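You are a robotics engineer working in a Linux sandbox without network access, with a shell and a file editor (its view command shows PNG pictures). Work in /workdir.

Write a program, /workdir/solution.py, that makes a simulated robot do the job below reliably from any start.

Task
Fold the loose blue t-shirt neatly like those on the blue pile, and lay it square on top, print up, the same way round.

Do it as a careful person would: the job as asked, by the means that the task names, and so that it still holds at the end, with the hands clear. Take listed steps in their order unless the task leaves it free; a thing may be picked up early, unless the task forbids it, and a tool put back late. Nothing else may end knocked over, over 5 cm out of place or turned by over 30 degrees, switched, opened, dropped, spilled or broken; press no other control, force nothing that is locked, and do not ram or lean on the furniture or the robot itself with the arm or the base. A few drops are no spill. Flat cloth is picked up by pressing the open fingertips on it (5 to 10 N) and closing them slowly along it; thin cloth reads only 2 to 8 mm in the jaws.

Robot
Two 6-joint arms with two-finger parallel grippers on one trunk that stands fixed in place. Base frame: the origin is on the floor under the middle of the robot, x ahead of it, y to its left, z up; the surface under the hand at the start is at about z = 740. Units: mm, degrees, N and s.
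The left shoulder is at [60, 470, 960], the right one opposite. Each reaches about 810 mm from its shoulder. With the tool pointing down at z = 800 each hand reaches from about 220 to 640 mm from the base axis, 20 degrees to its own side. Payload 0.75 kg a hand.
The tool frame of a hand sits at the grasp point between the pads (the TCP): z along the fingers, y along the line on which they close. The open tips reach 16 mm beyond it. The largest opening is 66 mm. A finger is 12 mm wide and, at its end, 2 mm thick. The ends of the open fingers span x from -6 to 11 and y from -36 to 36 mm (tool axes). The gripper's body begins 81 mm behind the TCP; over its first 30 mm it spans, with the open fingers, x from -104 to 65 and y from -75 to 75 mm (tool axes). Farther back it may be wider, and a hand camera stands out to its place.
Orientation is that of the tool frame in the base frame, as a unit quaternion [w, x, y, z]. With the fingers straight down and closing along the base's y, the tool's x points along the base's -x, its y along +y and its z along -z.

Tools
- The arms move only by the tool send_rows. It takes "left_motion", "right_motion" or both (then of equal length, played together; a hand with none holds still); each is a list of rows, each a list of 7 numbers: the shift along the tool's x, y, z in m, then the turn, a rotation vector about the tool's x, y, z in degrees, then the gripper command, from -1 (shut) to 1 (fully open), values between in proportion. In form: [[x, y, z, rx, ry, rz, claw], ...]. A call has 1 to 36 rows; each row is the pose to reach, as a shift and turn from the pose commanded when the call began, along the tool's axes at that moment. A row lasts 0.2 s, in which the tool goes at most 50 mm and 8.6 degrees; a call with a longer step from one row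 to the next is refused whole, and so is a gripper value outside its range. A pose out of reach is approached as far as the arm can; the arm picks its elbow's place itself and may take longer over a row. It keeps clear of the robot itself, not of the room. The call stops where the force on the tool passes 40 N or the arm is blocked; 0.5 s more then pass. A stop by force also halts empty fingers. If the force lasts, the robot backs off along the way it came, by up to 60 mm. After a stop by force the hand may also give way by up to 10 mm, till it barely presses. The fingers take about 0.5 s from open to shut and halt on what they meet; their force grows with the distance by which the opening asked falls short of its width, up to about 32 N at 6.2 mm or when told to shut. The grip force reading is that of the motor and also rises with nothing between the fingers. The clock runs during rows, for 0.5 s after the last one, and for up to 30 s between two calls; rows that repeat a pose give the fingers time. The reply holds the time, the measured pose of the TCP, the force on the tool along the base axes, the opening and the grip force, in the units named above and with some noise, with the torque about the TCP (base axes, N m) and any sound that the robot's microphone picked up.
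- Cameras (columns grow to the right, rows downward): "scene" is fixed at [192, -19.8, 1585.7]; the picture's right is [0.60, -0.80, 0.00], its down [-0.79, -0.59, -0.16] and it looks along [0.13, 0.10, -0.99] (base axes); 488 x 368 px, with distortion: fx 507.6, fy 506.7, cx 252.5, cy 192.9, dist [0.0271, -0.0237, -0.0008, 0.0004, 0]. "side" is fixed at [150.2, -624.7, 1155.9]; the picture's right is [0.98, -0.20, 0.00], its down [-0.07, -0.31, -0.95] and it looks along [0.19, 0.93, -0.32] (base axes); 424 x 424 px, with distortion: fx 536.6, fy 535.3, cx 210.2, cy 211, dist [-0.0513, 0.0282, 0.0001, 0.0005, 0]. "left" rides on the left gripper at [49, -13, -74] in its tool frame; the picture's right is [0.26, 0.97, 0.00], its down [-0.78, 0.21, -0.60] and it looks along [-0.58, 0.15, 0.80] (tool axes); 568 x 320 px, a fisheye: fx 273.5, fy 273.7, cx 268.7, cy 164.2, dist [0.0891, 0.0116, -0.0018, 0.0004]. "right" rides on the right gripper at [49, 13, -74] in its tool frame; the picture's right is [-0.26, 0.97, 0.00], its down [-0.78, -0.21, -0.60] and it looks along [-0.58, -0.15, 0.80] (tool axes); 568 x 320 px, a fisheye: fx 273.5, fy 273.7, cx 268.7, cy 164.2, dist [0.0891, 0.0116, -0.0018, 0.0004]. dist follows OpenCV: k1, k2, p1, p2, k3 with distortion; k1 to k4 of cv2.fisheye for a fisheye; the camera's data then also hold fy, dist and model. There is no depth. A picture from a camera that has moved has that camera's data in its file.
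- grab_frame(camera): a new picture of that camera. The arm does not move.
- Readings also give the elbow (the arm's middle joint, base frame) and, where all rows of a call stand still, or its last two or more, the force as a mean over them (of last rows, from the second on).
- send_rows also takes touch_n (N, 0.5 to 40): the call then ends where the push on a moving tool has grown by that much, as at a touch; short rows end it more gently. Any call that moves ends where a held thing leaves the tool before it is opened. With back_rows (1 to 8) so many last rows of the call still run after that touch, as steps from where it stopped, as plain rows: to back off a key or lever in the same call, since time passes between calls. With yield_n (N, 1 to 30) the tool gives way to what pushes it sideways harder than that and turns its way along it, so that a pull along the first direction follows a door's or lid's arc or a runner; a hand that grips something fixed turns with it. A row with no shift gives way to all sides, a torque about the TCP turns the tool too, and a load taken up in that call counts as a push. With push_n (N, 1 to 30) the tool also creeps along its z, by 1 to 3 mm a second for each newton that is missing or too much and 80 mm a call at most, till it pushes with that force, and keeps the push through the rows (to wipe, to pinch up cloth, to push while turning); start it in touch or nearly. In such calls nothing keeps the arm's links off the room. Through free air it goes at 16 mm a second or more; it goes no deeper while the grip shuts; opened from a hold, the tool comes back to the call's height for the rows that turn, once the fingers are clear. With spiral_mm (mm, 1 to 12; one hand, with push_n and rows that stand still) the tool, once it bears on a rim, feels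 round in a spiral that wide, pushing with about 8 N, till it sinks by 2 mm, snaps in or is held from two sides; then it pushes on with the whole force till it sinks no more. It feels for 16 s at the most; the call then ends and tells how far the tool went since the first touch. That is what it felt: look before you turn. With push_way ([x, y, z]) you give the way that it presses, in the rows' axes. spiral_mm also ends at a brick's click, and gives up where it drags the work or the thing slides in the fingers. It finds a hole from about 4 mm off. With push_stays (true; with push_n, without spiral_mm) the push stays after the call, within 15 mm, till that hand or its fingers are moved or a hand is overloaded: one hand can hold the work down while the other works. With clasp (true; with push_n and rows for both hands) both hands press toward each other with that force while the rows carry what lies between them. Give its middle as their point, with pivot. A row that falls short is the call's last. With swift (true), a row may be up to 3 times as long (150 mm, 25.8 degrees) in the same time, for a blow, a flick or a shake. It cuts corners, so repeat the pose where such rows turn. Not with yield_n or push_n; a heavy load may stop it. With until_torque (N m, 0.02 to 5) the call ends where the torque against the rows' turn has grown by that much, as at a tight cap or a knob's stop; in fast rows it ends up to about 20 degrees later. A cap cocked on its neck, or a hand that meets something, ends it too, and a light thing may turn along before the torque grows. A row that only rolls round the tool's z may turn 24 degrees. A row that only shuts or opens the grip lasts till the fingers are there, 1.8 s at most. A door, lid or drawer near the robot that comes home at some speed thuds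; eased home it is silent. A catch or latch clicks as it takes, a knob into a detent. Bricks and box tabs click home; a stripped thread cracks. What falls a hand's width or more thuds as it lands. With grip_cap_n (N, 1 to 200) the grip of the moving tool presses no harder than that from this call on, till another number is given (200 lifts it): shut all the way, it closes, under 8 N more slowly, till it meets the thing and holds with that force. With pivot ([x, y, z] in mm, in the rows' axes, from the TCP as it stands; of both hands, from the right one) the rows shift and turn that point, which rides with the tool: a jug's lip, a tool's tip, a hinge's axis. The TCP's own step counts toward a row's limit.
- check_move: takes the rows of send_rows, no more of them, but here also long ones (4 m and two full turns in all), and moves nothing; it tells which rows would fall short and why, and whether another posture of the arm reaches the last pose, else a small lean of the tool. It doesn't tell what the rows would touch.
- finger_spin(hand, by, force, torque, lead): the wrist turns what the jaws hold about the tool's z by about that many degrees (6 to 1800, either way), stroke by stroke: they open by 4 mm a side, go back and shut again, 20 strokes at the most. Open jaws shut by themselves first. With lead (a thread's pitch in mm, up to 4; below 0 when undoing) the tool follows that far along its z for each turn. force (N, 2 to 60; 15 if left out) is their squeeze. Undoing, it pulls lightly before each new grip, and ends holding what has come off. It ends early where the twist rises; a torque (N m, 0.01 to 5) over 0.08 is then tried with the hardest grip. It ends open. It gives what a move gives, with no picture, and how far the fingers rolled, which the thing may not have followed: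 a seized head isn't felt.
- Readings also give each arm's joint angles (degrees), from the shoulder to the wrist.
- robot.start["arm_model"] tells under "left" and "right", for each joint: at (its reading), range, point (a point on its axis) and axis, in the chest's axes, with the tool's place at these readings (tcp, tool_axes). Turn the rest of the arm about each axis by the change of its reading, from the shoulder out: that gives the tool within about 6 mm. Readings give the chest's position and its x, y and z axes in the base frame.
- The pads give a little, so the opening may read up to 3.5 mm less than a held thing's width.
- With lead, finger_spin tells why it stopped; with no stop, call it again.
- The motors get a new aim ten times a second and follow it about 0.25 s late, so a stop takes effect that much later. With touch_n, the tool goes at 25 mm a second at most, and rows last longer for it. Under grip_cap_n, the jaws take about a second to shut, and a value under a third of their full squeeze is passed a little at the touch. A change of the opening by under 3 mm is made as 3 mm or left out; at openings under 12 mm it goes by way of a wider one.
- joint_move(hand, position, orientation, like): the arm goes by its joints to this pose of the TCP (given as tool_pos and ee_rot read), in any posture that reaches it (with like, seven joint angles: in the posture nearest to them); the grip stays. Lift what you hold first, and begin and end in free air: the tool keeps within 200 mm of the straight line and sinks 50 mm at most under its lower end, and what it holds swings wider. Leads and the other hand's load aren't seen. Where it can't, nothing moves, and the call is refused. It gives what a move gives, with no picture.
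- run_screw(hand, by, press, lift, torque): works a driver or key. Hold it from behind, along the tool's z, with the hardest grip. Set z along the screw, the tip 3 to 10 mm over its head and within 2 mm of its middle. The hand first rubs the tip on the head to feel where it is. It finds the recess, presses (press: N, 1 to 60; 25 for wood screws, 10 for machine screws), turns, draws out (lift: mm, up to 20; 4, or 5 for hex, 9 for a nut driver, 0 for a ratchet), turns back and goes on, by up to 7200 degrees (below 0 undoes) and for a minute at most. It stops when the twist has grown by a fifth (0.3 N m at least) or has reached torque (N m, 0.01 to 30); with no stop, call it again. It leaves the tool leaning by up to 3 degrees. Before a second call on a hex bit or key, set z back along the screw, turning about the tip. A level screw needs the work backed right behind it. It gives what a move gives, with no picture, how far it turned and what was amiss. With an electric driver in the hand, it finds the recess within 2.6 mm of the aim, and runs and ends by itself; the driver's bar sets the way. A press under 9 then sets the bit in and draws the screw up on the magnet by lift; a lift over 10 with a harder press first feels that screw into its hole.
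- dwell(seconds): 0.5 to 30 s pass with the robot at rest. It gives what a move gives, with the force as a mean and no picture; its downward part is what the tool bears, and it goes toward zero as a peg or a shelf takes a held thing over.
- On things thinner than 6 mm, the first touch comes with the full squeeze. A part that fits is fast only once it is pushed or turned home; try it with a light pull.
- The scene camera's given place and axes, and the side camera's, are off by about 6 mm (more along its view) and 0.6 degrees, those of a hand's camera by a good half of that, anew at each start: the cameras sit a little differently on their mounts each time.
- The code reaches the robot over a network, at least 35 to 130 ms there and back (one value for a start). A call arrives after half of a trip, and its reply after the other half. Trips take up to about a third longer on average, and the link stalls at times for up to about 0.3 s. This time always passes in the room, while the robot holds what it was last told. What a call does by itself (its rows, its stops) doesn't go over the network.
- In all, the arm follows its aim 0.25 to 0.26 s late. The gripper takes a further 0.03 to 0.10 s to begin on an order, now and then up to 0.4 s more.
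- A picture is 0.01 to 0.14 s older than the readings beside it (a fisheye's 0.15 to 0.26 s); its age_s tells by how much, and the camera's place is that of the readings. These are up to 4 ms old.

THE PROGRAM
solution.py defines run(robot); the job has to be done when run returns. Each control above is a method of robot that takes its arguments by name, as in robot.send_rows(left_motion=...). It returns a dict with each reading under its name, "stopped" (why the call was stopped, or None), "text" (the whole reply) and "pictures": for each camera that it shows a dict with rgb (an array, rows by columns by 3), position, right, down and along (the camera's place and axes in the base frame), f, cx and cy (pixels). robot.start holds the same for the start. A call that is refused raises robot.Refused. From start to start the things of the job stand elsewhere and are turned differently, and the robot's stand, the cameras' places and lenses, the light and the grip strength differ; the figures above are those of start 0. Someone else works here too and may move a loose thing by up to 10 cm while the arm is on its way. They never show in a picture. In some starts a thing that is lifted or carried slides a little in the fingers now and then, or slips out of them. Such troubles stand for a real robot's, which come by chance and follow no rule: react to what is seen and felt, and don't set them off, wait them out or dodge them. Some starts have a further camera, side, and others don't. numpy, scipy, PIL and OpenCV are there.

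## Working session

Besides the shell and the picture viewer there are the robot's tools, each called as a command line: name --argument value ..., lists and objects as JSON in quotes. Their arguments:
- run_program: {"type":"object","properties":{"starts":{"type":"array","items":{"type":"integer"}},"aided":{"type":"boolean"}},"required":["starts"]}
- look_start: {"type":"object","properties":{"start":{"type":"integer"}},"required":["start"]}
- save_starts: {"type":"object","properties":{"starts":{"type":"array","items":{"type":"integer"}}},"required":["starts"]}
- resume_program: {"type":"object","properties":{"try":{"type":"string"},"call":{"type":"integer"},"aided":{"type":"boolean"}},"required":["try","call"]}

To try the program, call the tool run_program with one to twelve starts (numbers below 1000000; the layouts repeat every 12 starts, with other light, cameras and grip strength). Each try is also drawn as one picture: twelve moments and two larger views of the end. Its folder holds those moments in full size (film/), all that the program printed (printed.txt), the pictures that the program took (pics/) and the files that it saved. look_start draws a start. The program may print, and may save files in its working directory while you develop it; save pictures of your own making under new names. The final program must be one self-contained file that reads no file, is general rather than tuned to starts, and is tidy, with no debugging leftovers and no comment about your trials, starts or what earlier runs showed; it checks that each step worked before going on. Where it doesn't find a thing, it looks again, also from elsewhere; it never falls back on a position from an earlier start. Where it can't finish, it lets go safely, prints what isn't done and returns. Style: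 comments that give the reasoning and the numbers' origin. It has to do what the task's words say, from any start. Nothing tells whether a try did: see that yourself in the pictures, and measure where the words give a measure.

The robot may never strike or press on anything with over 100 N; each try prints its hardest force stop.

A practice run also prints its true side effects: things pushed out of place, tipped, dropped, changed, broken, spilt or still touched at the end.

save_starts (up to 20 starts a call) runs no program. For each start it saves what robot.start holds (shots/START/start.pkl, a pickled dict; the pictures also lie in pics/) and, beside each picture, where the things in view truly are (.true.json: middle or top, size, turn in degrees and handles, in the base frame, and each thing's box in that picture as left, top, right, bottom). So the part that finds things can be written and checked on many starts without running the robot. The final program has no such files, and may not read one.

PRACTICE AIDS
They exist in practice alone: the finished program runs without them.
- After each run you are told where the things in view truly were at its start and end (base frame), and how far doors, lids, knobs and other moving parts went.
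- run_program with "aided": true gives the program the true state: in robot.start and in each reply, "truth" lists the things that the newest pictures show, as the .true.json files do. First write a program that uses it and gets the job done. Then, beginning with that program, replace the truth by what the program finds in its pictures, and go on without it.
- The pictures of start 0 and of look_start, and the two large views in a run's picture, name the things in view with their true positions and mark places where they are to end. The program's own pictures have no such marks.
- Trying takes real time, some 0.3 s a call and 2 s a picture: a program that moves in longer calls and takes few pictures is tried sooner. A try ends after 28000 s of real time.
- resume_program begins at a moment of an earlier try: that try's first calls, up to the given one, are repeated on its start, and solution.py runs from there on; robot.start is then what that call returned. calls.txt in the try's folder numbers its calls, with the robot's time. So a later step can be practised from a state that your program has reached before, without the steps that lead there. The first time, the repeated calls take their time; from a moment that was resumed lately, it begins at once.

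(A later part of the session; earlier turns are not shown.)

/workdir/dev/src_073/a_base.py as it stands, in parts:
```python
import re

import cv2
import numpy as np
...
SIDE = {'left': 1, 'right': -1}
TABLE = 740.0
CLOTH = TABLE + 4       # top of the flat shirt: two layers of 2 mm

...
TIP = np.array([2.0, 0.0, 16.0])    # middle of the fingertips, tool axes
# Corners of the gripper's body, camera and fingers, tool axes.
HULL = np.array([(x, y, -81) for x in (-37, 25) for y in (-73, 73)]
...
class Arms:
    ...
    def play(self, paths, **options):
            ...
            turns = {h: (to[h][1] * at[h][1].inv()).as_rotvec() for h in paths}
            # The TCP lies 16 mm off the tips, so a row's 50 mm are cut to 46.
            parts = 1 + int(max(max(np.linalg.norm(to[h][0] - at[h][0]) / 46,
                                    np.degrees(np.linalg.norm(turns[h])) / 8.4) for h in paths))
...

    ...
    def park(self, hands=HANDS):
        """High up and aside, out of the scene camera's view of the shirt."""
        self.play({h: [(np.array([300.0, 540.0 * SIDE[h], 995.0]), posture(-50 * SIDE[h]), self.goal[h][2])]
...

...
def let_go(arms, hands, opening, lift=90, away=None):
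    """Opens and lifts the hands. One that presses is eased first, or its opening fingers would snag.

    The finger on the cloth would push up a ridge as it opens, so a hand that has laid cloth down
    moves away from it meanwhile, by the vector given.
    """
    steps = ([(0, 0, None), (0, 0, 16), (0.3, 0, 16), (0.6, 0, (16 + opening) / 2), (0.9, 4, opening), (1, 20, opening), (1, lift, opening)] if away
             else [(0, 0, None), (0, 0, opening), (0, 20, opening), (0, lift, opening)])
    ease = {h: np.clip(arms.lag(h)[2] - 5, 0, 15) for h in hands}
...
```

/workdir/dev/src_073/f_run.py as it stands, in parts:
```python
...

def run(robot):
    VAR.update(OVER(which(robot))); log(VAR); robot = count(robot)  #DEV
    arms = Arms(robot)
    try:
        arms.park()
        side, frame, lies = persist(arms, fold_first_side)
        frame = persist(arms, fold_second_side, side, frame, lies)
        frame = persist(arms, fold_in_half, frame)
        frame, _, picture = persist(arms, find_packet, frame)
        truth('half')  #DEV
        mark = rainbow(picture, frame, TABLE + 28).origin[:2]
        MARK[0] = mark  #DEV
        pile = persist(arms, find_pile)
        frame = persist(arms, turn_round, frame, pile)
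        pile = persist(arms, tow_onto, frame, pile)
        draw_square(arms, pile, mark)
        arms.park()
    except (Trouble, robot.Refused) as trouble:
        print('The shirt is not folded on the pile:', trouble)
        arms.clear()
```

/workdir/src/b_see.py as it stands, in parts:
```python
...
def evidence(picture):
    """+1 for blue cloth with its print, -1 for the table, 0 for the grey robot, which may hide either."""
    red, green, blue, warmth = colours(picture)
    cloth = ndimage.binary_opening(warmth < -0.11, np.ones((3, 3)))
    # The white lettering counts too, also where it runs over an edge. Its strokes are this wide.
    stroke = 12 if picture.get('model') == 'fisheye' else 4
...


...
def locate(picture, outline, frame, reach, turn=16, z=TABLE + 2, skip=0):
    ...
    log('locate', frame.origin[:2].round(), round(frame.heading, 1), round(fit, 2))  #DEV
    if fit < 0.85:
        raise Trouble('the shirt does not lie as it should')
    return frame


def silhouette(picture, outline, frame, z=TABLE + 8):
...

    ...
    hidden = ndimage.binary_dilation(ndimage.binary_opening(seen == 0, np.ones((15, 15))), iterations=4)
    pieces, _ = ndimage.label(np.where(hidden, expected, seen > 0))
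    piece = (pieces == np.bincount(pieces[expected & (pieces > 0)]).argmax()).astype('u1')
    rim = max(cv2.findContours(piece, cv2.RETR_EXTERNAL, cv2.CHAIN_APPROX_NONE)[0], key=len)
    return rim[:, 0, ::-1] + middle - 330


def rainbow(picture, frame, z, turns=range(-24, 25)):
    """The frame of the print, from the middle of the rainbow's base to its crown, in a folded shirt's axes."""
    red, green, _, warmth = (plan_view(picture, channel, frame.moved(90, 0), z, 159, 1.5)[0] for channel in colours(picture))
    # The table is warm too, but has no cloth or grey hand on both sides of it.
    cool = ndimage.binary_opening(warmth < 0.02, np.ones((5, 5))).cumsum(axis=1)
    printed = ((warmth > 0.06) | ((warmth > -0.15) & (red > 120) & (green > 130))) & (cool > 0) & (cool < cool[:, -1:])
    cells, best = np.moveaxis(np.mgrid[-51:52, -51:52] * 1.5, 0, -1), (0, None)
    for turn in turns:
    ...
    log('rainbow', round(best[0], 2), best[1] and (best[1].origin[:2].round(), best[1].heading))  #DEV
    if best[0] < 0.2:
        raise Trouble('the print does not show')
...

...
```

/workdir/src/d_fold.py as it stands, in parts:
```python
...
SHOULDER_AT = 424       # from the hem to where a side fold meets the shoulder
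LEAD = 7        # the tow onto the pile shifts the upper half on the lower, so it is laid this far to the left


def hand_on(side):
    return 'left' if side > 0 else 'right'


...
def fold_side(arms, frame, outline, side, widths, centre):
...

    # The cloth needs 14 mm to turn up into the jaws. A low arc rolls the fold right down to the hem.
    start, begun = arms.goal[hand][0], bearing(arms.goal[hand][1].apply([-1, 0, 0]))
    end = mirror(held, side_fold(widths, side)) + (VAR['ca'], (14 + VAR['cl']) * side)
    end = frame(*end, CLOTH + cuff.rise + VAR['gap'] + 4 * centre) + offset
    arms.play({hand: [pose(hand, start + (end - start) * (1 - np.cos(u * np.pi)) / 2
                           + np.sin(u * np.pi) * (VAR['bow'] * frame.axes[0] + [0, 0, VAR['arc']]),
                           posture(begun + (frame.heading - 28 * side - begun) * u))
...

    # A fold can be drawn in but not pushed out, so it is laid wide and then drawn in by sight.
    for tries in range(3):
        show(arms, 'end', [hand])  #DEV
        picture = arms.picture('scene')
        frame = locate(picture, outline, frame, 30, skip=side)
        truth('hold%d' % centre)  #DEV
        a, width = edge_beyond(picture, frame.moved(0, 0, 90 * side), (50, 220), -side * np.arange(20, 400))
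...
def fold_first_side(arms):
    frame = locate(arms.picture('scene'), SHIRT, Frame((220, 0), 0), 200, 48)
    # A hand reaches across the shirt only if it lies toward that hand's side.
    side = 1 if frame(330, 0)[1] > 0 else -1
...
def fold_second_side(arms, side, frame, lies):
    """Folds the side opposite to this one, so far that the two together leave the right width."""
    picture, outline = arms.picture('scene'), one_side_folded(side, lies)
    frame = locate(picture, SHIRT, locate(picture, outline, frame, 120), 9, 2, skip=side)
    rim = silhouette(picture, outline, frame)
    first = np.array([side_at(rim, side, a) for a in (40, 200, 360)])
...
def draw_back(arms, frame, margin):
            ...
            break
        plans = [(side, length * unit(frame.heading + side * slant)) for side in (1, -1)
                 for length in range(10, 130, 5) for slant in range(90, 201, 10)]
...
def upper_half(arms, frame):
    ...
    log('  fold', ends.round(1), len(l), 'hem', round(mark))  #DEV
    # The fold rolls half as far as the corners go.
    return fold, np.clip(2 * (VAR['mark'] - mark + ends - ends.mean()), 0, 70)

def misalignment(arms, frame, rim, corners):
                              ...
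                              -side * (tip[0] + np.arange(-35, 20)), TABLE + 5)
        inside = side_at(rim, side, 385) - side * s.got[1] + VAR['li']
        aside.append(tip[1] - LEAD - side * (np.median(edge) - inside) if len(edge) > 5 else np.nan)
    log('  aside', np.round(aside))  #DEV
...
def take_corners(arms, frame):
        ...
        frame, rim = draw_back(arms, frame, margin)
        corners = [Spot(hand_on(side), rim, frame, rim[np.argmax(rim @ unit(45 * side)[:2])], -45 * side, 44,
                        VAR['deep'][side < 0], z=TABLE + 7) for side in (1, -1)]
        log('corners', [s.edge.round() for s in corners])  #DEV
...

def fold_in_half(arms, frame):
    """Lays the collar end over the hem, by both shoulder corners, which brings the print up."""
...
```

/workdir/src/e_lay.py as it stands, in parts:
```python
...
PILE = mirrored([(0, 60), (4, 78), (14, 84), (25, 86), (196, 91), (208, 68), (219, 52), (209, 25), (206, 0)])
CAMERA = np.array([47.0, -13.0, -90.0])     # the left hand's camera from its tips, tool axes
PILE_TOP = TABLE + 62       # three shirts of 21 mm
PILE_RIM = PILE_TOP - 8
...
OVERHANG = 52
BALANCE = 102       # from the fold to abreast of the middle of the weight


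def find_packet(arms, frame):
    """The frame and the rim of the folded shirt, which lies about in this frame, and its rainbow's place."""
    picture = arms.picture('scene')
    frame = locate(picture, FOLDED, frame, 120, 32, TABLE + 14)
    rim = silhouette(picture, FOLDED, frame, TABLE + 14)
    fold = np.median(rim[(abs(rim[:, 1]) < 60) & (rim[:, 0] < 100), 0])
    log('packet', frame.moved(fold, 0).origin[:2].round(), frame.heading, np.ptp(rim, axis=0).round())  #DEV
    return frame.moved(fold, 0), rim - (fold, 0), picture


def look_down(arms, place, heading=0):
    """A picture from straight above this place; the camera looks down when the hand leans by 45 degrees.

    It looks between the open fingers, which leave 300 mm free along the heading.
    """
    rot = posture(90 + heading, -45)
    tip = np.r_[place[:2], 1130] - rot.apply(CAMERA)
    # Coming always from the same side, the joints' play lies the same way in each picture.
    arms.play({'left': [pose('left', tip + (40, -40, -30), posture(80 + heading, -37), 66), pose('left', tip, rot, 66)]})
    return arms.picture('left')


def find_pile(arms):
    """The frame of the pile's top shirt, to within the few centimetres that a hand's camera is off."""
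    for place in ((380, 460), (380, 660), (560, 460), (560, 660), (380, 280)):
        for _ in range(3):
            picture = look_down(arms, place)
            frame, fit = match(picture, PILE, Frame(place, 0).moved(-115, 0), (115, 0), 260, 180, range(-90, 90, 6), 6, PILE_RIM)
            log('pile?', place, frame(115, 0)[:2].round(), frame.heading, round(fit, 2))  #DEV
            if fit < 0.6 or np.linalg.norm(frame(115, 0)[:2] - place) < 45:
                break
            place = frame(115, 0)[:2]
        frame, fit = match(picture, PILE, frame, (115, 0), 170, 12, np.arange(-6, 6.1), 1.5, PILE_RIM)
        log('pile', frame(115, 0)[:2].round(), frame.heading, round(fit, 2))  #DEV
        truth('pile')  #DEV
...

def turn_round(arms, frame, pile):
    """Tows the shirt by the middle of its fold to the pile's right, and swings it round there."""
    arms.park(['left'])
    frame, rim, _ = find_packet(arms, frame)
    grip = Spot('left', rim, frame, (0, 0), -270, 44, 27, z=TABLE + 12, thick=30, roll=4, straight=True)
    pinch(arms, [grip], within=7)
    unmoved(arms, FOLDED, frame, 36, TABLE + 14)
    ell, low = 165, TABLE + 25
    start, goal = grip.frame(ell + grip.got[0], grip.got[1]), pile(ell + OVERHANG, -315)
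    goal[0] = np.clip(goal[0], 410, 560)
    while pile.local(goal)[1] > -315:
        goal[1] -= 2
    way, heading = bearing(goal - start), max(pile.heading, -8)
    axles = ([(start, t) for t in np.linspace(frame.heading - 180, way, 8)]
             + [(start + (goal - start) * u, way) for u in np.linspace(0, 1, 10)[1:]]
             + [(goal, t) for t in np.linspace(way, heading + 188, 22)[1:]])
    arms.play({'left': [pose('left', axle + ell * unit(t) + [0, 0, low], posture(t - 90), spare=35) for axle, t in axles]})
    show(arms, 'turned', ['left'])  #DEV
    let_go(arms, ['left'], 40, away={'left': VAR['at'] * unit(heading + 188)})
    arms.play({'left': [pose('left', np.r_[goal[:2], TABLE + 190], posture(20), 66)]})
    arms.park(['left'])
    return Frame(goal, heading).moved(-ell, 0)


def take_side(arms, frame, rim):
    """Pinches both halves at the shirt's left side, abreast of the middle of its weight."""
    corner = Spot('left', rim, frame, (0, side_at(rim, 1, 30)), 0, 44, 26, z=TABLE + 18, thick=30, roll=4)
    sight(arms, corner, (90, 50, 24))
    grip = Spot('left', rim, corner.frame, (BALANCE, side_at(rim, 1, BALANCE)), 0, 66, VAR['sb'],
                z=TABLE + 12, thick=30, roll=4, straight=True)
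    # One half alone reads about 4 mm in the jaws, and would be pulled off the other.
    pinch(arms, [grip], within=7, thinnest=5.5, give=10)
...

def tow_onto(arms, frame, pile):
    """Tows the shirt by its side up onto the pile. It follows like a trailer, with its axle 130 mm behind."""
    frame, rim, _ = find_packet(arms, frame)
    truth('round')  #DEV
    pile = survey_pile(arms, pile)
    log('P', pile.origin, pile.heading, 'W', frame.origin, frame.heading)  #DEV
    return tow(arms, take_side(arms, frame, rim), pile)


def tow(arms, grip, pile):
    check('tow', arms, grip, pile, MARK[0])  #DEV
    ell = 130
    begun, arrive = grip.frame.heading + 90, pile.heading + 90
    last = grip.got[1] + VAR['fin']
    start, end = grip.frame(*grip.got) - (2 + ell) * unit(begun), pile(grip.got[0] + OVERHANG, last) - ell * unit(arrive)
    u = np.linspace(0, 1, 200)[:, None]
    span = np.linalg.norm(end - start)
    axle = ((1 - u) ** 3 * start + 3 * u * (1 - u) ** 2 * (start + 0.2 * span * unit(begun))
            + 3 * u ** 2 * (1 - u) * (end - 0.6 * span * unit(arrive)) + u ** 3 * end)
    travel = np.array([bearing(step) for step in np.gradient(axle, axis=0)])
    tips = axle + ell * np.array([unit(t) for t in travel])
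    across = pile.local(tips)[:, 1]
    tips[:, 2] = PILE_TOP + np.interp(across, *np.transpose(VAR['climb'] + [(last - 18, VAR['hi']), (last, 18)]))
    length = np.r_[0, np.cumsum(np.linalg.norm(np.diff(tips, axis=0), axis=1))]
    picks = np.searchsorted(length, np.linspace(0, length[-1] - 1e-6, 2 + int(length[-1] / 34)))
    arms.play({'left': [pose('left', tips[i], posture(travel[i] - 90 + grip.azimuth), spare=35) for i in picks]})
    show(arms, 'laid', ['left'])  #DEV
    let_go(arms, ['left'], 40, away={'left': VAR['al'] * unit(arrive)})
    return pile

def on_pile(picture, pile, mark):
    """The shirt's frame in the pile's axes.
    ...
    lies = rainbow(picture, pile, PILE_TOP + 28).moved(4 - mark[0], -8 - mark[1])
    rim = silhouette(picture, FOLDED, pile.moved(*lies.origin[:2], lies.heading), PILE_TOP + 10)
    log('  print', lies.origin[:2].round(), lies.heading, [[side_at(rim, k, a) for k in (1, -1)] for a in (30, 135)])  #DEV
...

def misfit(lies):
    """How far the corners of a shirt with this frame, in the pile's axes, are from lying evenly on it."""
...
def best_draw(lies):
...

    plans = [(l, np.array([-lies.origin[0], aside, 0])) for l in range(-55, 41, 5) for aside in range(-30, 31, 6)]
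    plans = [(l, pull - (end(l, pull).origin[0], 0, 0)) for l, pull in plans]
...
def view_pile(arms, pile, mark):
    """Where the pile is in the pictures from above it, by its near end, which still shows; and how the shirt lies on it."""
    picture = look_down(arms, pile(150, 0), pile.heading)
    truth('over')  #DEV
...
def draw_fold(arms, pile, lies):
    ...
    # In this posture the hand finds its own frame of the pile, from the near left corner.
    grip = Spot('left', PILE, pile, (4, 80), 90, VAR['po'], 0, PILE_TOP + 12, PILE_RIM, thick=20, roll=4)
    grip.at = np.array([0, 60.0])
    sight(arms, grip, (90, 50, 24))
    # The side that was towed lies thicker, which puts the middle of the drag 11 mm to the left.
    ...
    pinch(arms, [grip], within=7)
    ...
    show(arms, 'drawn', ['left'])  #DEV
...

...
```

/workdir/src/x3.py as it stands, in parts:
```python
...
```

View /workdir/m.png

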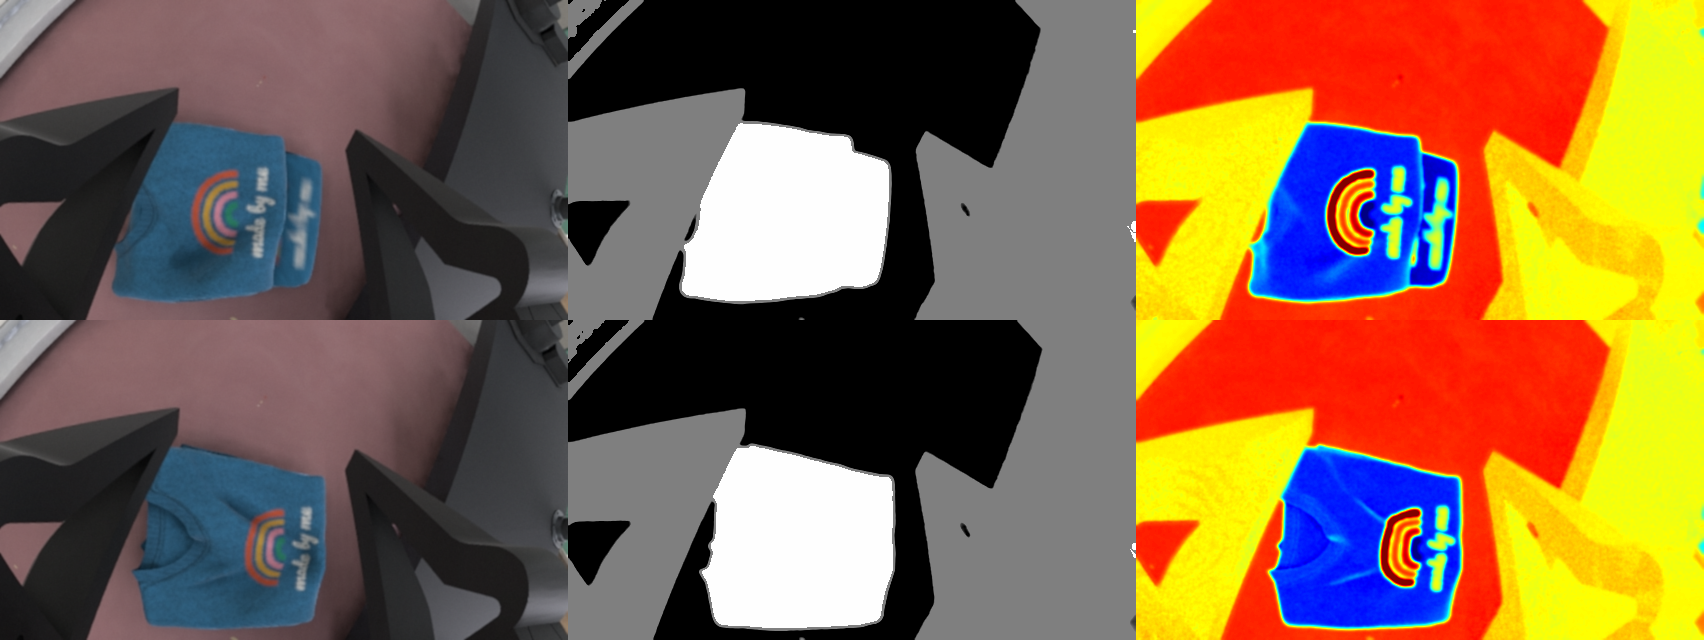

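```bash
cd /workdir && cat > /tmp/e.py <<'EOF'
from ed import *
sub('b_see.py','''    printed = ((warmth > 0.06) | ((warmth > -0.15) & (red > 120) & (green > 130))) & (cool > 0) & (cool < cool[:, -1:])
''','''    # The thin white lettering is blurred into the blue, but is paler and brighter than that.
    blue = np.median(np.c_[warmth[warmth < -0.11], green[warmth < -0.11]], axis=0)
    printed = ((warmth > 0.06) | ((warmth > 0.6 * blue[0]) & (green > 1.1 * blue[1]))) & (cool > 0) & (cool < cool[:, -1:])
''')
sub('b_see.py','    red, green, _, warmth = (plan_view','    _, green, _, warmth = (plan_view')
between('e_lay.py','''    rim = silhouette(picture, FOLDED, pile.moved(*lies''','''def misfit''','''    log('  print', lies.origin[:2].round(), lies.heading)  #DEV
    for _ in range(2):
        rim = silhouette(picture, FOLDED, pile.moved(*lies.origin[:2], lies.heading), PILE_TOP + 10)
        lies = centred(lies, rim, (45, 135))
    # The towed side lies higher, and so looks 4 mm wider than it is.
    return lies.moved(0, -2)


''')
sub('e_lay.py','picture = look_down(arms, pile(150, 0), pile.heading)','picture = look_down(arms, pile(150, 12), pile.heading)')
sub('e_lay.py','on_pile(look_down(arms, pile(150, 0), pile.heading)','on_pile(look_down(arms, pile(150, 12), pile.heading)')
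sub('d_fold.py','LEAD = 7 ','LEAD = 6 ')
EOF
cp src/b_see.py /tmp/b_old.py; python /tmp/e.py; cat > t17.py <<'EOF'
import glob,cv2,numpy as np,re,sys,ast
from geo import *
LOG=[]
def log(*a):LOG.append(a)
def truth(*a):pass
exec(open('src/a_base.py').read());exec(open('/tmp/b_old.py').read());old=rainbow;exec(open('src/b_see.py').read());exec(open('src/e_lay.py').read())
exec('def truthin'+open('t10.py').read().split('def truthin')[1].split('ims=[]')[0])
D=[]
for r in sorted(sum((glob.glob('runs/%s*'%q) for q in sys.argv[1].split(',')),[])):
    L=open(r+'/log.txt').read()
    if 'TRUTH end' not in L or 'TRUTH over' not in L:continue
    ps=[p for p in map(loadpic,sorted(glob.glob(r+'/pics/*left.png'))[1:]) if p['position'][2]>1060 and p['along'][2]<-.9]
    sc=sorted(glob.glob(r+'/pics/*scene.png'))[1:];p=loadpic(sc[int(re.findall(r'MARK half (\d+)',L)[0])-1])
    x,y,h=map(float,re.findall(r'^packet \[ *(\S+) +(\S+?)\] (\S+)',L,re.M)[0]);F=Frame((x,y),h)
    a,b=old(p,F,TABLE+28),rainbow(p,F,TABLE+28);mk=b.origin[:2];sco=[l[1] for l in LOG[-2:]]
    x,y,h=map(float,re.findall(r'^P \[ *(\S+) +(\S+) .*?\] (\S+)',L,re.M)[-1]);P=Frame((x,y),h);n=len(re.findall(r'^pile\?',L,re.M))
    look_down=lambda *a:ps[n]
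    seen,l0=view_pile(None,P,mk);s0=[l for l in LOG if l[0]=='rainbow'][-1][1];l1=on_pile(ps[-1],seen,mk);s1=[l for l in LOG if l[0]=='rainbow'][-1][1];out=[]
    for tag,g in(('over',l0),('end',l1)):
        c,h=truthin(L,tag);tn=(c[0]+c[1])/2;tf=(c[2]+c[3])/2
        out+=[g.origin[0]-tn[0],g(0,0)[1]-tn[1],g(195,0)[1]-tf[1]]
    D.append(out);print(r[5:].ljust(12),a.origin[:2].round(),a.heading,b.origin[:2].round(),b.heading,sco,s0,s1,np.round(out).astype(int))
print(np.mean(D,0).round(1),np.std(D,0).round(1))
EOF
python t17.py 075
```

```text
075_start46  [60. -4.] -3.0 [62. -4.] -3.0 [np.float64(1.07), np.float64(1.0)] 0.88 0.69 [  1   1  18 -13  -6   7]
075_start47  [57. -6.] -1.0 [56. -6.] -1.0 [np.float64(1.07), np.float64(1.04)] 0.99 0.84 [-2  0  6 -4 -3 -2]
075_start49  [75.  6.] 1.0 [75.  4.] 1.0 [np.float64(1.09), np.float64(1.1)] 0.9 0.78 [-23  -3 -10 -26  -8  -9]
075_start50  [62. -6.] -3.0 [62. -6.] -4.0 [np.float64(1.08), np.float64(1.01)] 0.86 0.67 [-4 -4 -3 -3 -4 -9]
075_start53  [ 58. -10.] -1.0 [ 58. -10.] -1.0 [np.float64(1.15), np.float64(1.11)] 0.96 0.88 [ 2  2 -4 -2  3 -1]
075_start56  [ 50. -10.] -2.0 [ 50. -10.] -3.0 [np.float64(1.04), np.float64(1.07)] 0.9 0.66 [-5 -2  2 -2  2 -9]
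075_start57  [80. 20.] -1.0 [80. 20.] -1.0 [np.float64(1.13), np.float64(1.12)] 0.96 0.84 [-22   2   8 -27   0   8]
075_start72  [64.  0.] 0.0 [64. -2.] 1.0 [np.float64(1.08), np.float64(1.05)] 0.98 0.75 [ -8  -6   2 -14   1 -10]
[ -7.7  -1.4   2.4 -11.6  -1.9  -3.2] [9.2 2.7 8.1 9.8 3.4 7. ]
```

View /workdir/runs/075_start53/film.png

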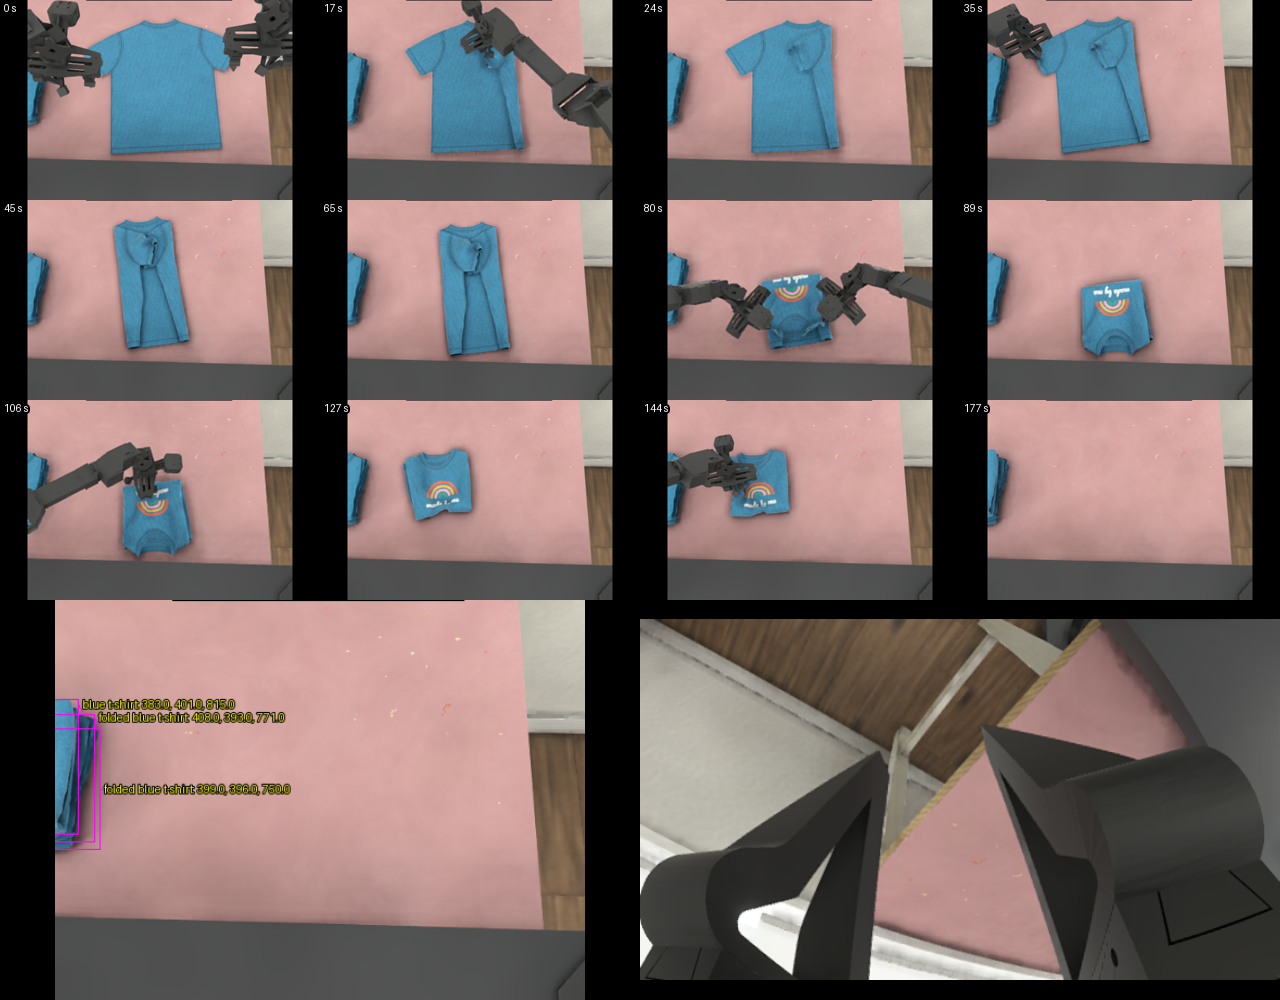

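```bash
cd /workdir && cp -r src dev/src_075 && cat > /tmp/e.py <<'EOF'
from ed import *
sub('a_base.py','''import re

import cv2''','''"""Folds the loose t-shirt like those on the pile, and lays it square on top of them.

The shirt lies face down with its hem toward the robot. Each side is turned in by its cuff, and
both hands lay the collar end over the hem, which brings the print up. Only the left hand reaches
the pile, and a folded shirt falls open if one hand lifts it. So that hand tows it: first round on
the table, to head like the pile, then up onto the pile, and last square with the pile's edges.

Cloth is only ever pulled, since it buckles when pushed. Lengths are in mm, angles in degrees.
"""
import re

import cv2''')
sub('a_base.py','''TABLE = 740.0
''','''TABLE = 740.0           # its height in the base frame
''')
sub('a_base.py','''            # The TCP lies 16 mm off the tips, so a row's 50 mm are cut to 46.
''','''            # A row may go 50 mm and 8.6 degrees. In a turn the TCP goes up to 3 mm farther than the tips.
''')
sub('a_base.py','''        """High up and aside, out of the scene camera's view of the shirt."""''','''        """High up and aside, where the hands hide nothing of the shirt from the scene camera."""''')
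sub('a_base.py','''    """Opens and lifts the hands. One that presses is eased first, or its opening fingers would snag.

    The finger on the cloth would push up a ridge as it opens, so a hand that has laid cloth down
    moves away from it meanwhile, by the vector given.
    """
''','''    """Opens and lifts the hands. One that presses is eased first, or its opening fingers would snag.

    The finger on the cloth would push up a ridge as it opens, so a hand that has laid cloth down
    moves away from it meanwhile, by the vector given: a little more than that finger's stroke.
    """
    # Each step is a share of the way away, a height and an opening.
''')
sub('b_see.py','''    pieces, _ = ndimage.label(np.where(hidden, expected, seen > 0))
''','''    pieces, _ = ndimage.label(np.where(hidden, expected, seen > 0))
    if not pieces[expected].any():
        raise Trouble('the shirt is not in its place')
''')
sub('b_see.py','''    red, green, blue, warmth = colours(picture)
    cloth =''','''    red, green, blue, warmth = colours(picture)
    # The cloth's warmth is about -0.3, the robot's 0 and the table's 0.1.
    cloth =''')
sub('b_see.py','''    if fit < 0.85:
        raise Trouble('the shirt does''','''    # A true outline agrees with nearly all of the evidence; a sleeve out of place costs a tenth.
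    if fit < 0.85:
        raise Trouble('the shirt does''')
sub('b_see.py','''    if best[0] < 0.2:''','''    if best[0] < 0.2:       # a whole print scores about 1''')
open('src/b_see.py','a').write('''

def look_down(arms, place, heading=0):
    """A picture from straight above this place; the left camera looks down when its hand leans by 45 degrees.

    It looks between the open fingers, which leave about 300 mm free along the heading.
    """
    rot = posture(90 + heading, -45)
    tip = np.r_[place[:2], 1130] - rot.apply(CAMERA)
    # Coming always from the same side, the joints' play lies the same way in each picture.
    arms.play({'left': [pose('left', tip + (40, -40, -30), posture(80 + heading, -37), 66), pose('left', tip, rot, 66)]})
    return arms.picture('left')


def find(arms, outline, frame, reach, turn=16, z=TABLE + 2):
    """Locates the shirt in the scene camera's picture, or else in one from the left hand. Gives that picture too."""
    try:
        picture = arms.picture('scene')
        return locate(picture, outline, frame, reach, turn, z), picture
    except Trouble:
        picture = look_down(arms, frame(outline[:, 0].max() / 2, 0))
        arms.park(['left'])
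        return locate(picture, outline, frame, reach, turn + 12, z), picture
''')
between('e_lay.py','def look_down','def find_pile','')
sub('e_lay.py','''CAMERA = np.array([47.0, -13.0, -90.0])     # the left hand's camera from its tips, tool axes
''','')
sub('a_base.py','''# Corners of the gripper's body''','''CAMERA = np.array([49.0, -13.0, -74.0]) - TIP       # the left hand's camera, from there
# Corners of the gripper's body''')

# ---- folding
sub('d_fold.py','''    # The cloth needs 14 mm to turn up into the jaws. A low arc rolls the fold right down to the hem.
''','''    # The cloth needs 14 mm to turn up into the jaws, and the fold is laid 13 mm wide. An arc only 32 mm high,
    # ending 7 mm toward the collar, keeps the side taut, so that the fold rolls right down to the hem.
    # The cuff is let go 18 mm up, clear of the layers under it, and the second one a sleeve's thickness higher.
''')
sub('d_fold.py',"(VAR['ca'], (14 + VAR['cl']) * side)","(7, (14 + 13) * side)")
sub('d_fold.py',"VAR['gap']","18")
sub('d_fold.py','''(1 - np.cos(u * np.pi)) / 2
                           + np.sin(u * np.pi) * (VAR['bow'] * frame.axes[0] + [0, 0, VAR['arc']]),''','''(1 - np.cos(u * np.pi)) / 2 + [0, 0, 32 * np.sin(u * np.pi)],''')
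sub('d_fold.py','''    # A fold can be drawn in but not pushed out, so it is laid wide and then drawn in by sight.''','''    # A fold can be drawn in but not pushed out. That is why it is laid wide, and now drawn in by sight.''')
sub('d_fold.py','''    frame = locate(arms.picture('scene'), SHIRT, Frame((220, 0), 0), 200, 48)
''','''    # The search spans all the table on which both hands can work.
    frame, _ = find(arms, SHIRT, Frame((220, 0), 0), 200, 48)
''')
sub('d_fold.py','''    picture, outline = arms.picture('scene'), one_side_folded(side, lies)
    frame = locate(picture, SHIRT, locate(picture, outline, frame, 120), 9, 2, skip=side)
''','''    outline = one_side_folded(side, lies)
    frame, picture = find(arms, outline, frame, SHIFTED)
    frame = locate(picture, SHIRT, frame, 9, 2, skip=side)
''')
sub('d_fold.py','''    picture = arms.picture('scene')
    frame = locate(picture, STRIP, frame, 120, z=TABLE + 8)
''','''    frame, picture = find(arms, STRIP, frame, SHIFTED, z=TABLE + 8)
''')
between('d_fold.py','LEAD = 6 ','''

def hand_on''','''SHIFTED = 120           # how far to search, since someone may move the shirt by 100 mm
LEAD = 6                # the tow onto the pile shifts the upper half on the lower, so it is laid this far to the left
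# The way of the shoulder corners in the half fold, as distance from the hem and height. A higher arc
# lets the sleeves swing out, and a lower one drags the lower half along. It ends 50 mm short.
HALF_FOLD = np.array([(400, 12), (398, 60), (390, 105), (340, 114), (200, 110), (139, 105), (114, 92), (98, 60), (90, 30)], float)
# Cloth grips cloth better than the table, so the upper half is lifted off the lower before it is moved on.
# Each step is a share of the move, a give toward the fold that keeps the cloth slack, and a height.
HOP = [(0, 8, 30), (0, 20, 62), (0.5, 22, 68), (1, 24, 62), (1, 8, 30), (1, 0, 0)]
''')
sub('d_fold.py','''    # The fold rolls half as far as the corners go.
    return fold, np.clip(2 * (VAR['mark'] - mark''','''    # At 63 mm from the fold, the shoulders just cover the hem. The fold rolls half as far as the corners go.
    return fold, np.clip(2 * (63 - mark''')
sub('d_fold.py','''        inside = side_at(rim, side, 385) - side * s.got[1] + VAR['li']
''','''        # The corner belongs as far inside that edge as it was taken, and 9 mm more, which the jaws have gathered.
        inside = side_at(rim, side, 385) - side * s.got[1] + 9
''')
sub('d_fold.py','''        corners = [Spot(hand_on(side), rim, frame, rim[np.argmax(rim @ unit(45 * side)[:2])], -45 * side, 44,
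                        VAR['deep'][side < 0], z=TABLE + 7) for side in (1, -1)]''','''        # Along each corner's diagonal, and deep enough to take the folded-in shoulder too.
        corners = [Spot(hand_on(side), rim, frame, rim[np.argmax(rim @ unit(45 * side)[:2])], -45 * side, 44, 32, z=TABLE + 7)
                   for side in (1, -1)]''')
sub('d_fold.py','''        plans = [(side, length * unit(frame.heading + side * slant))''','''        # Of the pulls that lead away from the cloth, the shortest that leaves 9 mm to spare.
        plans = [(side, length * unit(frame.heading + side * slant))''')
between('d_fold.py','def fold_in_half',None,'''def carry_corner(frame, corner):
    """The poses in which a hand carries its shoulder corner over toward the hem."""
    side, path = SIDE[corner.hand], []
    lengths = np.r_[0, np.cumsum(np.linalg.norm(np.diff(HALF_FOLD, axis=0), axis=1))]
    begin, end = HALF_FOLD[[0, -1], 0]
    # The corners come 6 mm nearer to each other than they were, and 6 more in the air, so the shoulders stay slack.
    landing = frame(begin + end - corner.got[0], corner.got[1] + LEAD - 6 * side)
    for length in np.linspace(0, lengths[-1], 24):
        a, up = (np.interp(length, lengths, column) for column in HALF_FOLD.T)
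        u = (begin - a) / (begin - end)
        tip = (1 - u) * corner.frame(*corner.got, corner.rise) + u * landing + [0, -6 * side * np.sin(u * np.pi), CLOTH + up]
        # Each hand turns as its corner does, and lands leaning inward, which keeps the two apart.
        k = min(u / 0.8, 1)
        tilt = tilt_of(corner.rot) * (1 - k) + 34 * k + 8 * np.sin(k * np.pi)
        path.append(pose(corner.hand, tip, posture(frame.heading + corner.azimuth * (1 - k) - 128 * side * k, tilt)))
    return path


def fold_in_half(arms, frame):
    """Lays the collar end over the hem, by both shoulder corners, which brings the print up."""
    frame, rim, corners = take_corners(arms, frame)
    unmoved(arms, STRIP, frame, 32, TABLE + 8)
    arms.play({corner.hand: carry_corner(frame, corner) for corner in corners})

    # The strip slides as its end is lifted, so the corners land short and then go on by sight.
    aside = misalignment(arms, frame, rim, corners)
    for tries in range(3):
        show(arms, 'land')  #DEV
        fold, ahead = upper_half(arms, frame)
        if tries == 2 or (tries and ahead.max() < 14):
            break
        arms.play({h: [pose(h, *arms.nudge(h, np.array([give - u * by, -u * off, up]) @ frame.axes)) for u, give, up in HOP]
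                   for h, by, off in zip(HANDS, ahead, aside)})
        aside = np.zeros(2)
    let_go(arms, HANDS, 34, away={h: 22 * unit(frame.heading + 135 * SIDE[h]) for h in HANDS})
    # Up and outward first, so that the hands pass neither over the shirt nor by each other as they turn back.
    arms.play({h: [pose(h, frame(120, SIDE[h] * 170, CLOTH + 170), posture(frame.heading - 110 * SIDE[h], 36), 34)] for h in HANDS})
    arms.park()
    return fold
''')

# ---- laying
sub('e_lay.py','''BALANCE = 102       # from the fold to abreast of the middle of the weight
''','''BALANCE = 102       # from the fold to abreast of the middle of the weight
# The towing tips' height over the pile's top, by their place across it: they rise just before its wall
# at -95, high enough to lift the shirt's leading side over it, while the rest still trails on the table.
CLIMB = [(-150, -37), (-130, 10), (-110, 45), (-85, 62), (-50, 62), (20, 55)]
''')
between('e_lay.py','def find_packet','def find_pile','''def find_packet(arms, frame):
    """The frame and the rim of the folded shirt, which lies about in this frame, and the picture of it."""
    frame, picture = find(arms, FOLDED, frame, SHIFTED, 32, TABLE + 14)
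    rim = silhouette(picture, FOLDED, frame, TABLE + 14)
    fold = np.median(rim[(abs(rim[:, 1]) < 60) & (rim[:, 0] < 100), 0])
    log('packet', frame.moved(fold, 0).origin[:2].round(), frame.heading, np.ptp(rim, axis=0).round())  #DEV
    return frame.moved(fold, 0), rim - (fold, 0), picture


def find_mark(arms, frame):
    """Checks that the shirt lies folded with its print up. Gives its frame, and the rainbow's place in that."""
    frame, _, picture = find_packet(arms, frame)
    truth('half')  #DEV
    return frame, rainbow(picture, frame, TABLE + 28).origin[:2]


''')
sub('e_lay.py','''    for place in ((380, 460), (380, 660), (560, 460), (560, 660), (380, 280)):
''','''    # The scene camera seldom sees the pile. These views cover the left hand's reach beside the shirt.
    for place in ((380, 460), (380, 660), (560, 460), (560, 660), (380, 280)):
''')
between('e_lay.py','def turn_round','def take_side','''def turn_round(arms, frame, pile):
    """Tows the shirt by the middle of its fold to the pile's right, and swings it round there.

    It follows like a trailer whose axle lies 165 mm behind the hand. So the way is planned for that
    axle: a swing to face the goal, a straight run, and a swing to the pile's heading.
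    """
    arms.park(['left'])
    frame, rim, _ = find_packet(arms, frame)
    grip = Spot('left', rim, frame, (0, 0), -270, 44, 27, z=TABLE + 12, thick=30, roll=4, straight=True)
    pinch(arms, [grip], within=7)
    unmoved(arms, FOLDED, frame, 36, TABLE + 14)
    # 315 mm from the pile's axis the swinging hand clears it; from 410 to 560 mm out it clears the plate and is in reach.
    drawbar, beside = 165, -315
    start, goal = grip.frame(drawbar + grip.got[0], grip.got[1]), pile(drawbar + OVERHANG, beside)
    goal[0] = np.clip(goal[0], 410, 560)
    while pile.local(goal)[1] > beside:
        goal[1] -= 2
    # The shirt trails the hand's swing by 8 degrees. Headed farther to the right, its side would be out of reach.
    way, heading = bearing(goal - start), max(pile.heading, -8)
    axles = ([(start, t) for t in np.linspace(frame.heading - 180, way, 8)]
             + [(start + (goal - start) * u, way) for u in np.linspace(0, 1, 10)[1:]]
             + [(goal, t) for t in np.linspace(way, heading + 188, 22)[1:]])
    arms.play({'left': [pose('left', axle + drawbar * unit(t) + [0, 0, TABLE + 25], posture(t - 90), spare=35) for axle, t in axles]})
    show(arms, 'turned', ['left'])  #DEV
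    let_go(arms, ['left'], 40, away={'left': 22 * unit(heading + 188)})
    arms.play({'left': [pose('left', np.r_[goal[:2], TABLE + 190], posture(20), 66)]})
    arms.park(['left'])
    return Frame(goal, heading).moved(-drawbar, 0)


''')
sub('e_lay.py',"0, 66, VAR['sb'],","0, 66, 56,")
sub('e_lay.py','''    corner = Spot('left', rim, frame, (0, side_at(rim, 1, 30))''','''    # A straight side does not tell the place along it, so the hand first sights the fold's corner.
    corner = Spot('left', rim, frame, (0, side_at(rim, 1, 30))''')
between('e_lay.py','def tow_onto','def on_pile','''def tow_onto(arms, frame, pile):
    """Tows the shirt by its side up onto the pile. Held so, it has its axle 130 mm behind the hand."""
    frame, rim, _ = find_packet(arms, frame)
    truth('round')  #DEV
    pile = survey_pile(arms, pile)
    log('P', pile.origin, pile.heading, 'W', frame.origin, frame.heading)  #DEV
    grip = take_side(arms, frame, rim)
    drawbar, last = 130, grip.got[1] + 3        # the shirt draws the pile's top one a little way along
    begun, arrive = grip.frame.heading + 90, pile.heading + 90
    start = grip.frame(*grip.got) - drawbar * unit(begun)
    end = pile(grip.got[0] + OVERHANG, last) - drawbar * unit(arrive)
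    # The axle runs on a Bezier curve that does its turning early, on the table, and meets the pile square.
    u, span = np.linspace(0, 1, 200)[:, None], np.linalg.norm(end - start)
    axle = ((1 - u) ** 3 * start + 3 * u * (1 - u) ** 2 * (start + 0.2 * span * unit(begun))
            + 3 * u ** 2 * (1 - u) * (end - 0.6 * span * unit(arrive)) + u ** 3 * end)
    travel = np.array([bearing(step) for step in np.gradient(axle, axis=0)])
    tips = axle + drawbar * np.array([unit(t) for t in travel])
    # The hand stays high to the last, so that the shirt bears lightly on the pile, and sets it down at its own thickness.
    tips[:, 2] = PILE_TOP + np.interp(pile.local(tips)[:, 1], *np.transpose(CLIMB + [(last - 18, 48), (last, 18)]))
    length = np.r_[0, np.cumsum(np.linalg.norm(np.diff(tips, axis=0), axis=1))]
    picks = np.searchsorted(length, np.linspace(0, length[-1] - 1e-6, 2 + int(length[-1] / 34)))
    arms.play({'left': [pose('left', tips[i], posture(travel[i] - 90 + grip.azimuth), spare=35) for i in picks]})
    show(arms, 'laid', ['left'])  #DEV
    let_go(arms, ['left'], 40, away={'left': 28 * unit(arrive)})
    return pile


''')
sub('e_lay.py',"(4, 80), 90, VAR['po'], 0,","(4, 80), 90, 54, 0,")
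sub('e_lay.py','''    # The side that was towed lies thicker, which puts the middle of the drag 11 mm to the left.
''','''    # The open jaws straddle the fold. The side that was towed lies thicker, which puts the middle of the drag 6 mm to the left.
''')
sub('e_lay.py',"lies(VAR['pb'] - VAR['po'] / 2, l + VAR['pl'])[:2]","lies(-1, l + 6)[:2]")
sub('e_lay.py',"-VAR['ad'] * pile.axes[0]","-22 * pile.axes[0]")
sub('e_lay.py','''    plans = [(l, np.array([-lies.origin[0], aside, 0]))''','''    # Each pull is made as long as it takes to bring the fold to the pile's; near a corner the grip is less sure.
    plans = [(l, np.array([-lies.origin[0], aside, 0]))''')
sub('e_lay.py','''        if lies.origin[0] < 16:
''','''        if lies.origin[0] < 16:     # with less of the pile bare, the outer finger has nothing to stand on
''')
sub('e_lay.py','''    if np.abs(lies(114, 0)[:2] - (114, 0)).max() > 25 or abs(lies.heading) > 18:
''','''    # Its edges are to lie within 25 mm of the pile's.
    if np.abs(lies(*FOLDED.T)[:, :2] - FOLDED).max() > 25:
''')
between('f_run.py','def run(robot)',None,'''def run(robot):
    arms = Arms(robot)
    undone = 'folded and laid on the pile'
    try:
        arms.park()
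        side, frame, lies = persist(arms, fold_first_side)
        frame = persist(arms, fold_second_side, side, frame, lies)
        frame = persist(arms, fold_in_half, frame)
        frame, mark = persist(arms, find_mark, frame)
        undone = 'laid on the pile'
        pile = persist(arms, find_pile)
        frame = persist(arms, turn_round, frame, pile)
        pile = persist(arms, tow_onto, frame, pile)
        undone = 'laid square with the pile'
        draw_square(arms, pile, mark)
    except (Trouble, robot.Refused) as trouble:
        print(f'The shirt is not {undone}: {trouble}')
    try:
        arms.clear()
    except (Trouble, robot.Refused) as trouble:
        print(f'The hands are not parked: {trouble}')
''')
open('src/x3.py','w').write('')
EOF
python /tmp/e.py && grep -n "VAR" src/[a-z]_*.py; python mk.py final && python -m pyflakes solution.py; wc solution.py; awk 'length>125' solution.py | wc -l; awk 'length>125 {print length": "$0}' solution.py
```

```text
 1102  8316 56964 solution.py
13
128:         short = re.findall(r'(left|right) hand out of reach.*?row (\d+).*?short by ([\d.]+) mm and ([\d.]+)', self.last['text'])
126:             self.goal[h] = self.tip(h) if float(millimetres) > 5 else tip, self.rot(h) if float(degrees) > 1 else rot, opening
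148:     steps = ([(0, 0, None), (0, 0, 16), (0.3, 0, 16), (0.6, 0, (16 + opening) / 2), (0.9, 4, opening), (1, 20, opening), (1, lift, opening)] if away
136:     frame, _ = match(picture, outline, frame, middle, size + reach / 3, reach, np.arange(-turn, turn + 1, step - 1), step, z, skip=skip)
131:         arms.play({h: [pose(h, *arms.nudge(h, (0, 0, -softness(h, arms.tip(h)) * np.clip(n, 3.5, 7))))] for h, n in short.items()})
130:         ease = {s.hand: np.clip(min(0.6 * (arms.press(s.hand) - 13), arms.lag(s.hand)[2] - 8 * softness(s.hand, s.place())), 0, 4)
130: HALF_FOLD = np.array([(400, 12), (398, 60), (390, 105), (340, 114), (200, 110), (139, 105), (114, 92), (98, 60), (90, 30)], float)
135:         corner = Spot(hand_on(side), rim, frame, (35, width * side), -180 * side, 36, 24, z=TABLE + 6, least=16, roll=2, straight=True)
126:         corners = [Spot(hand_on(side), rim, frame, rim[np.argmax(rim @ unit(45 * side)[:2])], -45 * side, 44, 32, z=TABLE + 7)
132:     arms.play({h: [pose(h, frame(120, SIDE[h] * 170, CLOTH + 170), posture(frame.heading - 110 * SIDE[h], 36), 34)] for h in HANDS})
129:             frame, fit = match(picture, PILE, Frame(place, 0).moved(-115, 0), (115, 0), 260, 180, range(-90, 90, 6), 6, PILE_RIM)
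134:     arms.play({'left': [pose('left', axle + drawbar * unit(t) + [0, 0, TABLE + 25], posture(t - 90), spare=35) for axle, t in axles]})
128:     # The open jaws straddle the fold. The side that was towed lies thicker, which puts the middle of the drag 6 mm to the left.
python3.13: No module named pyflakes
```

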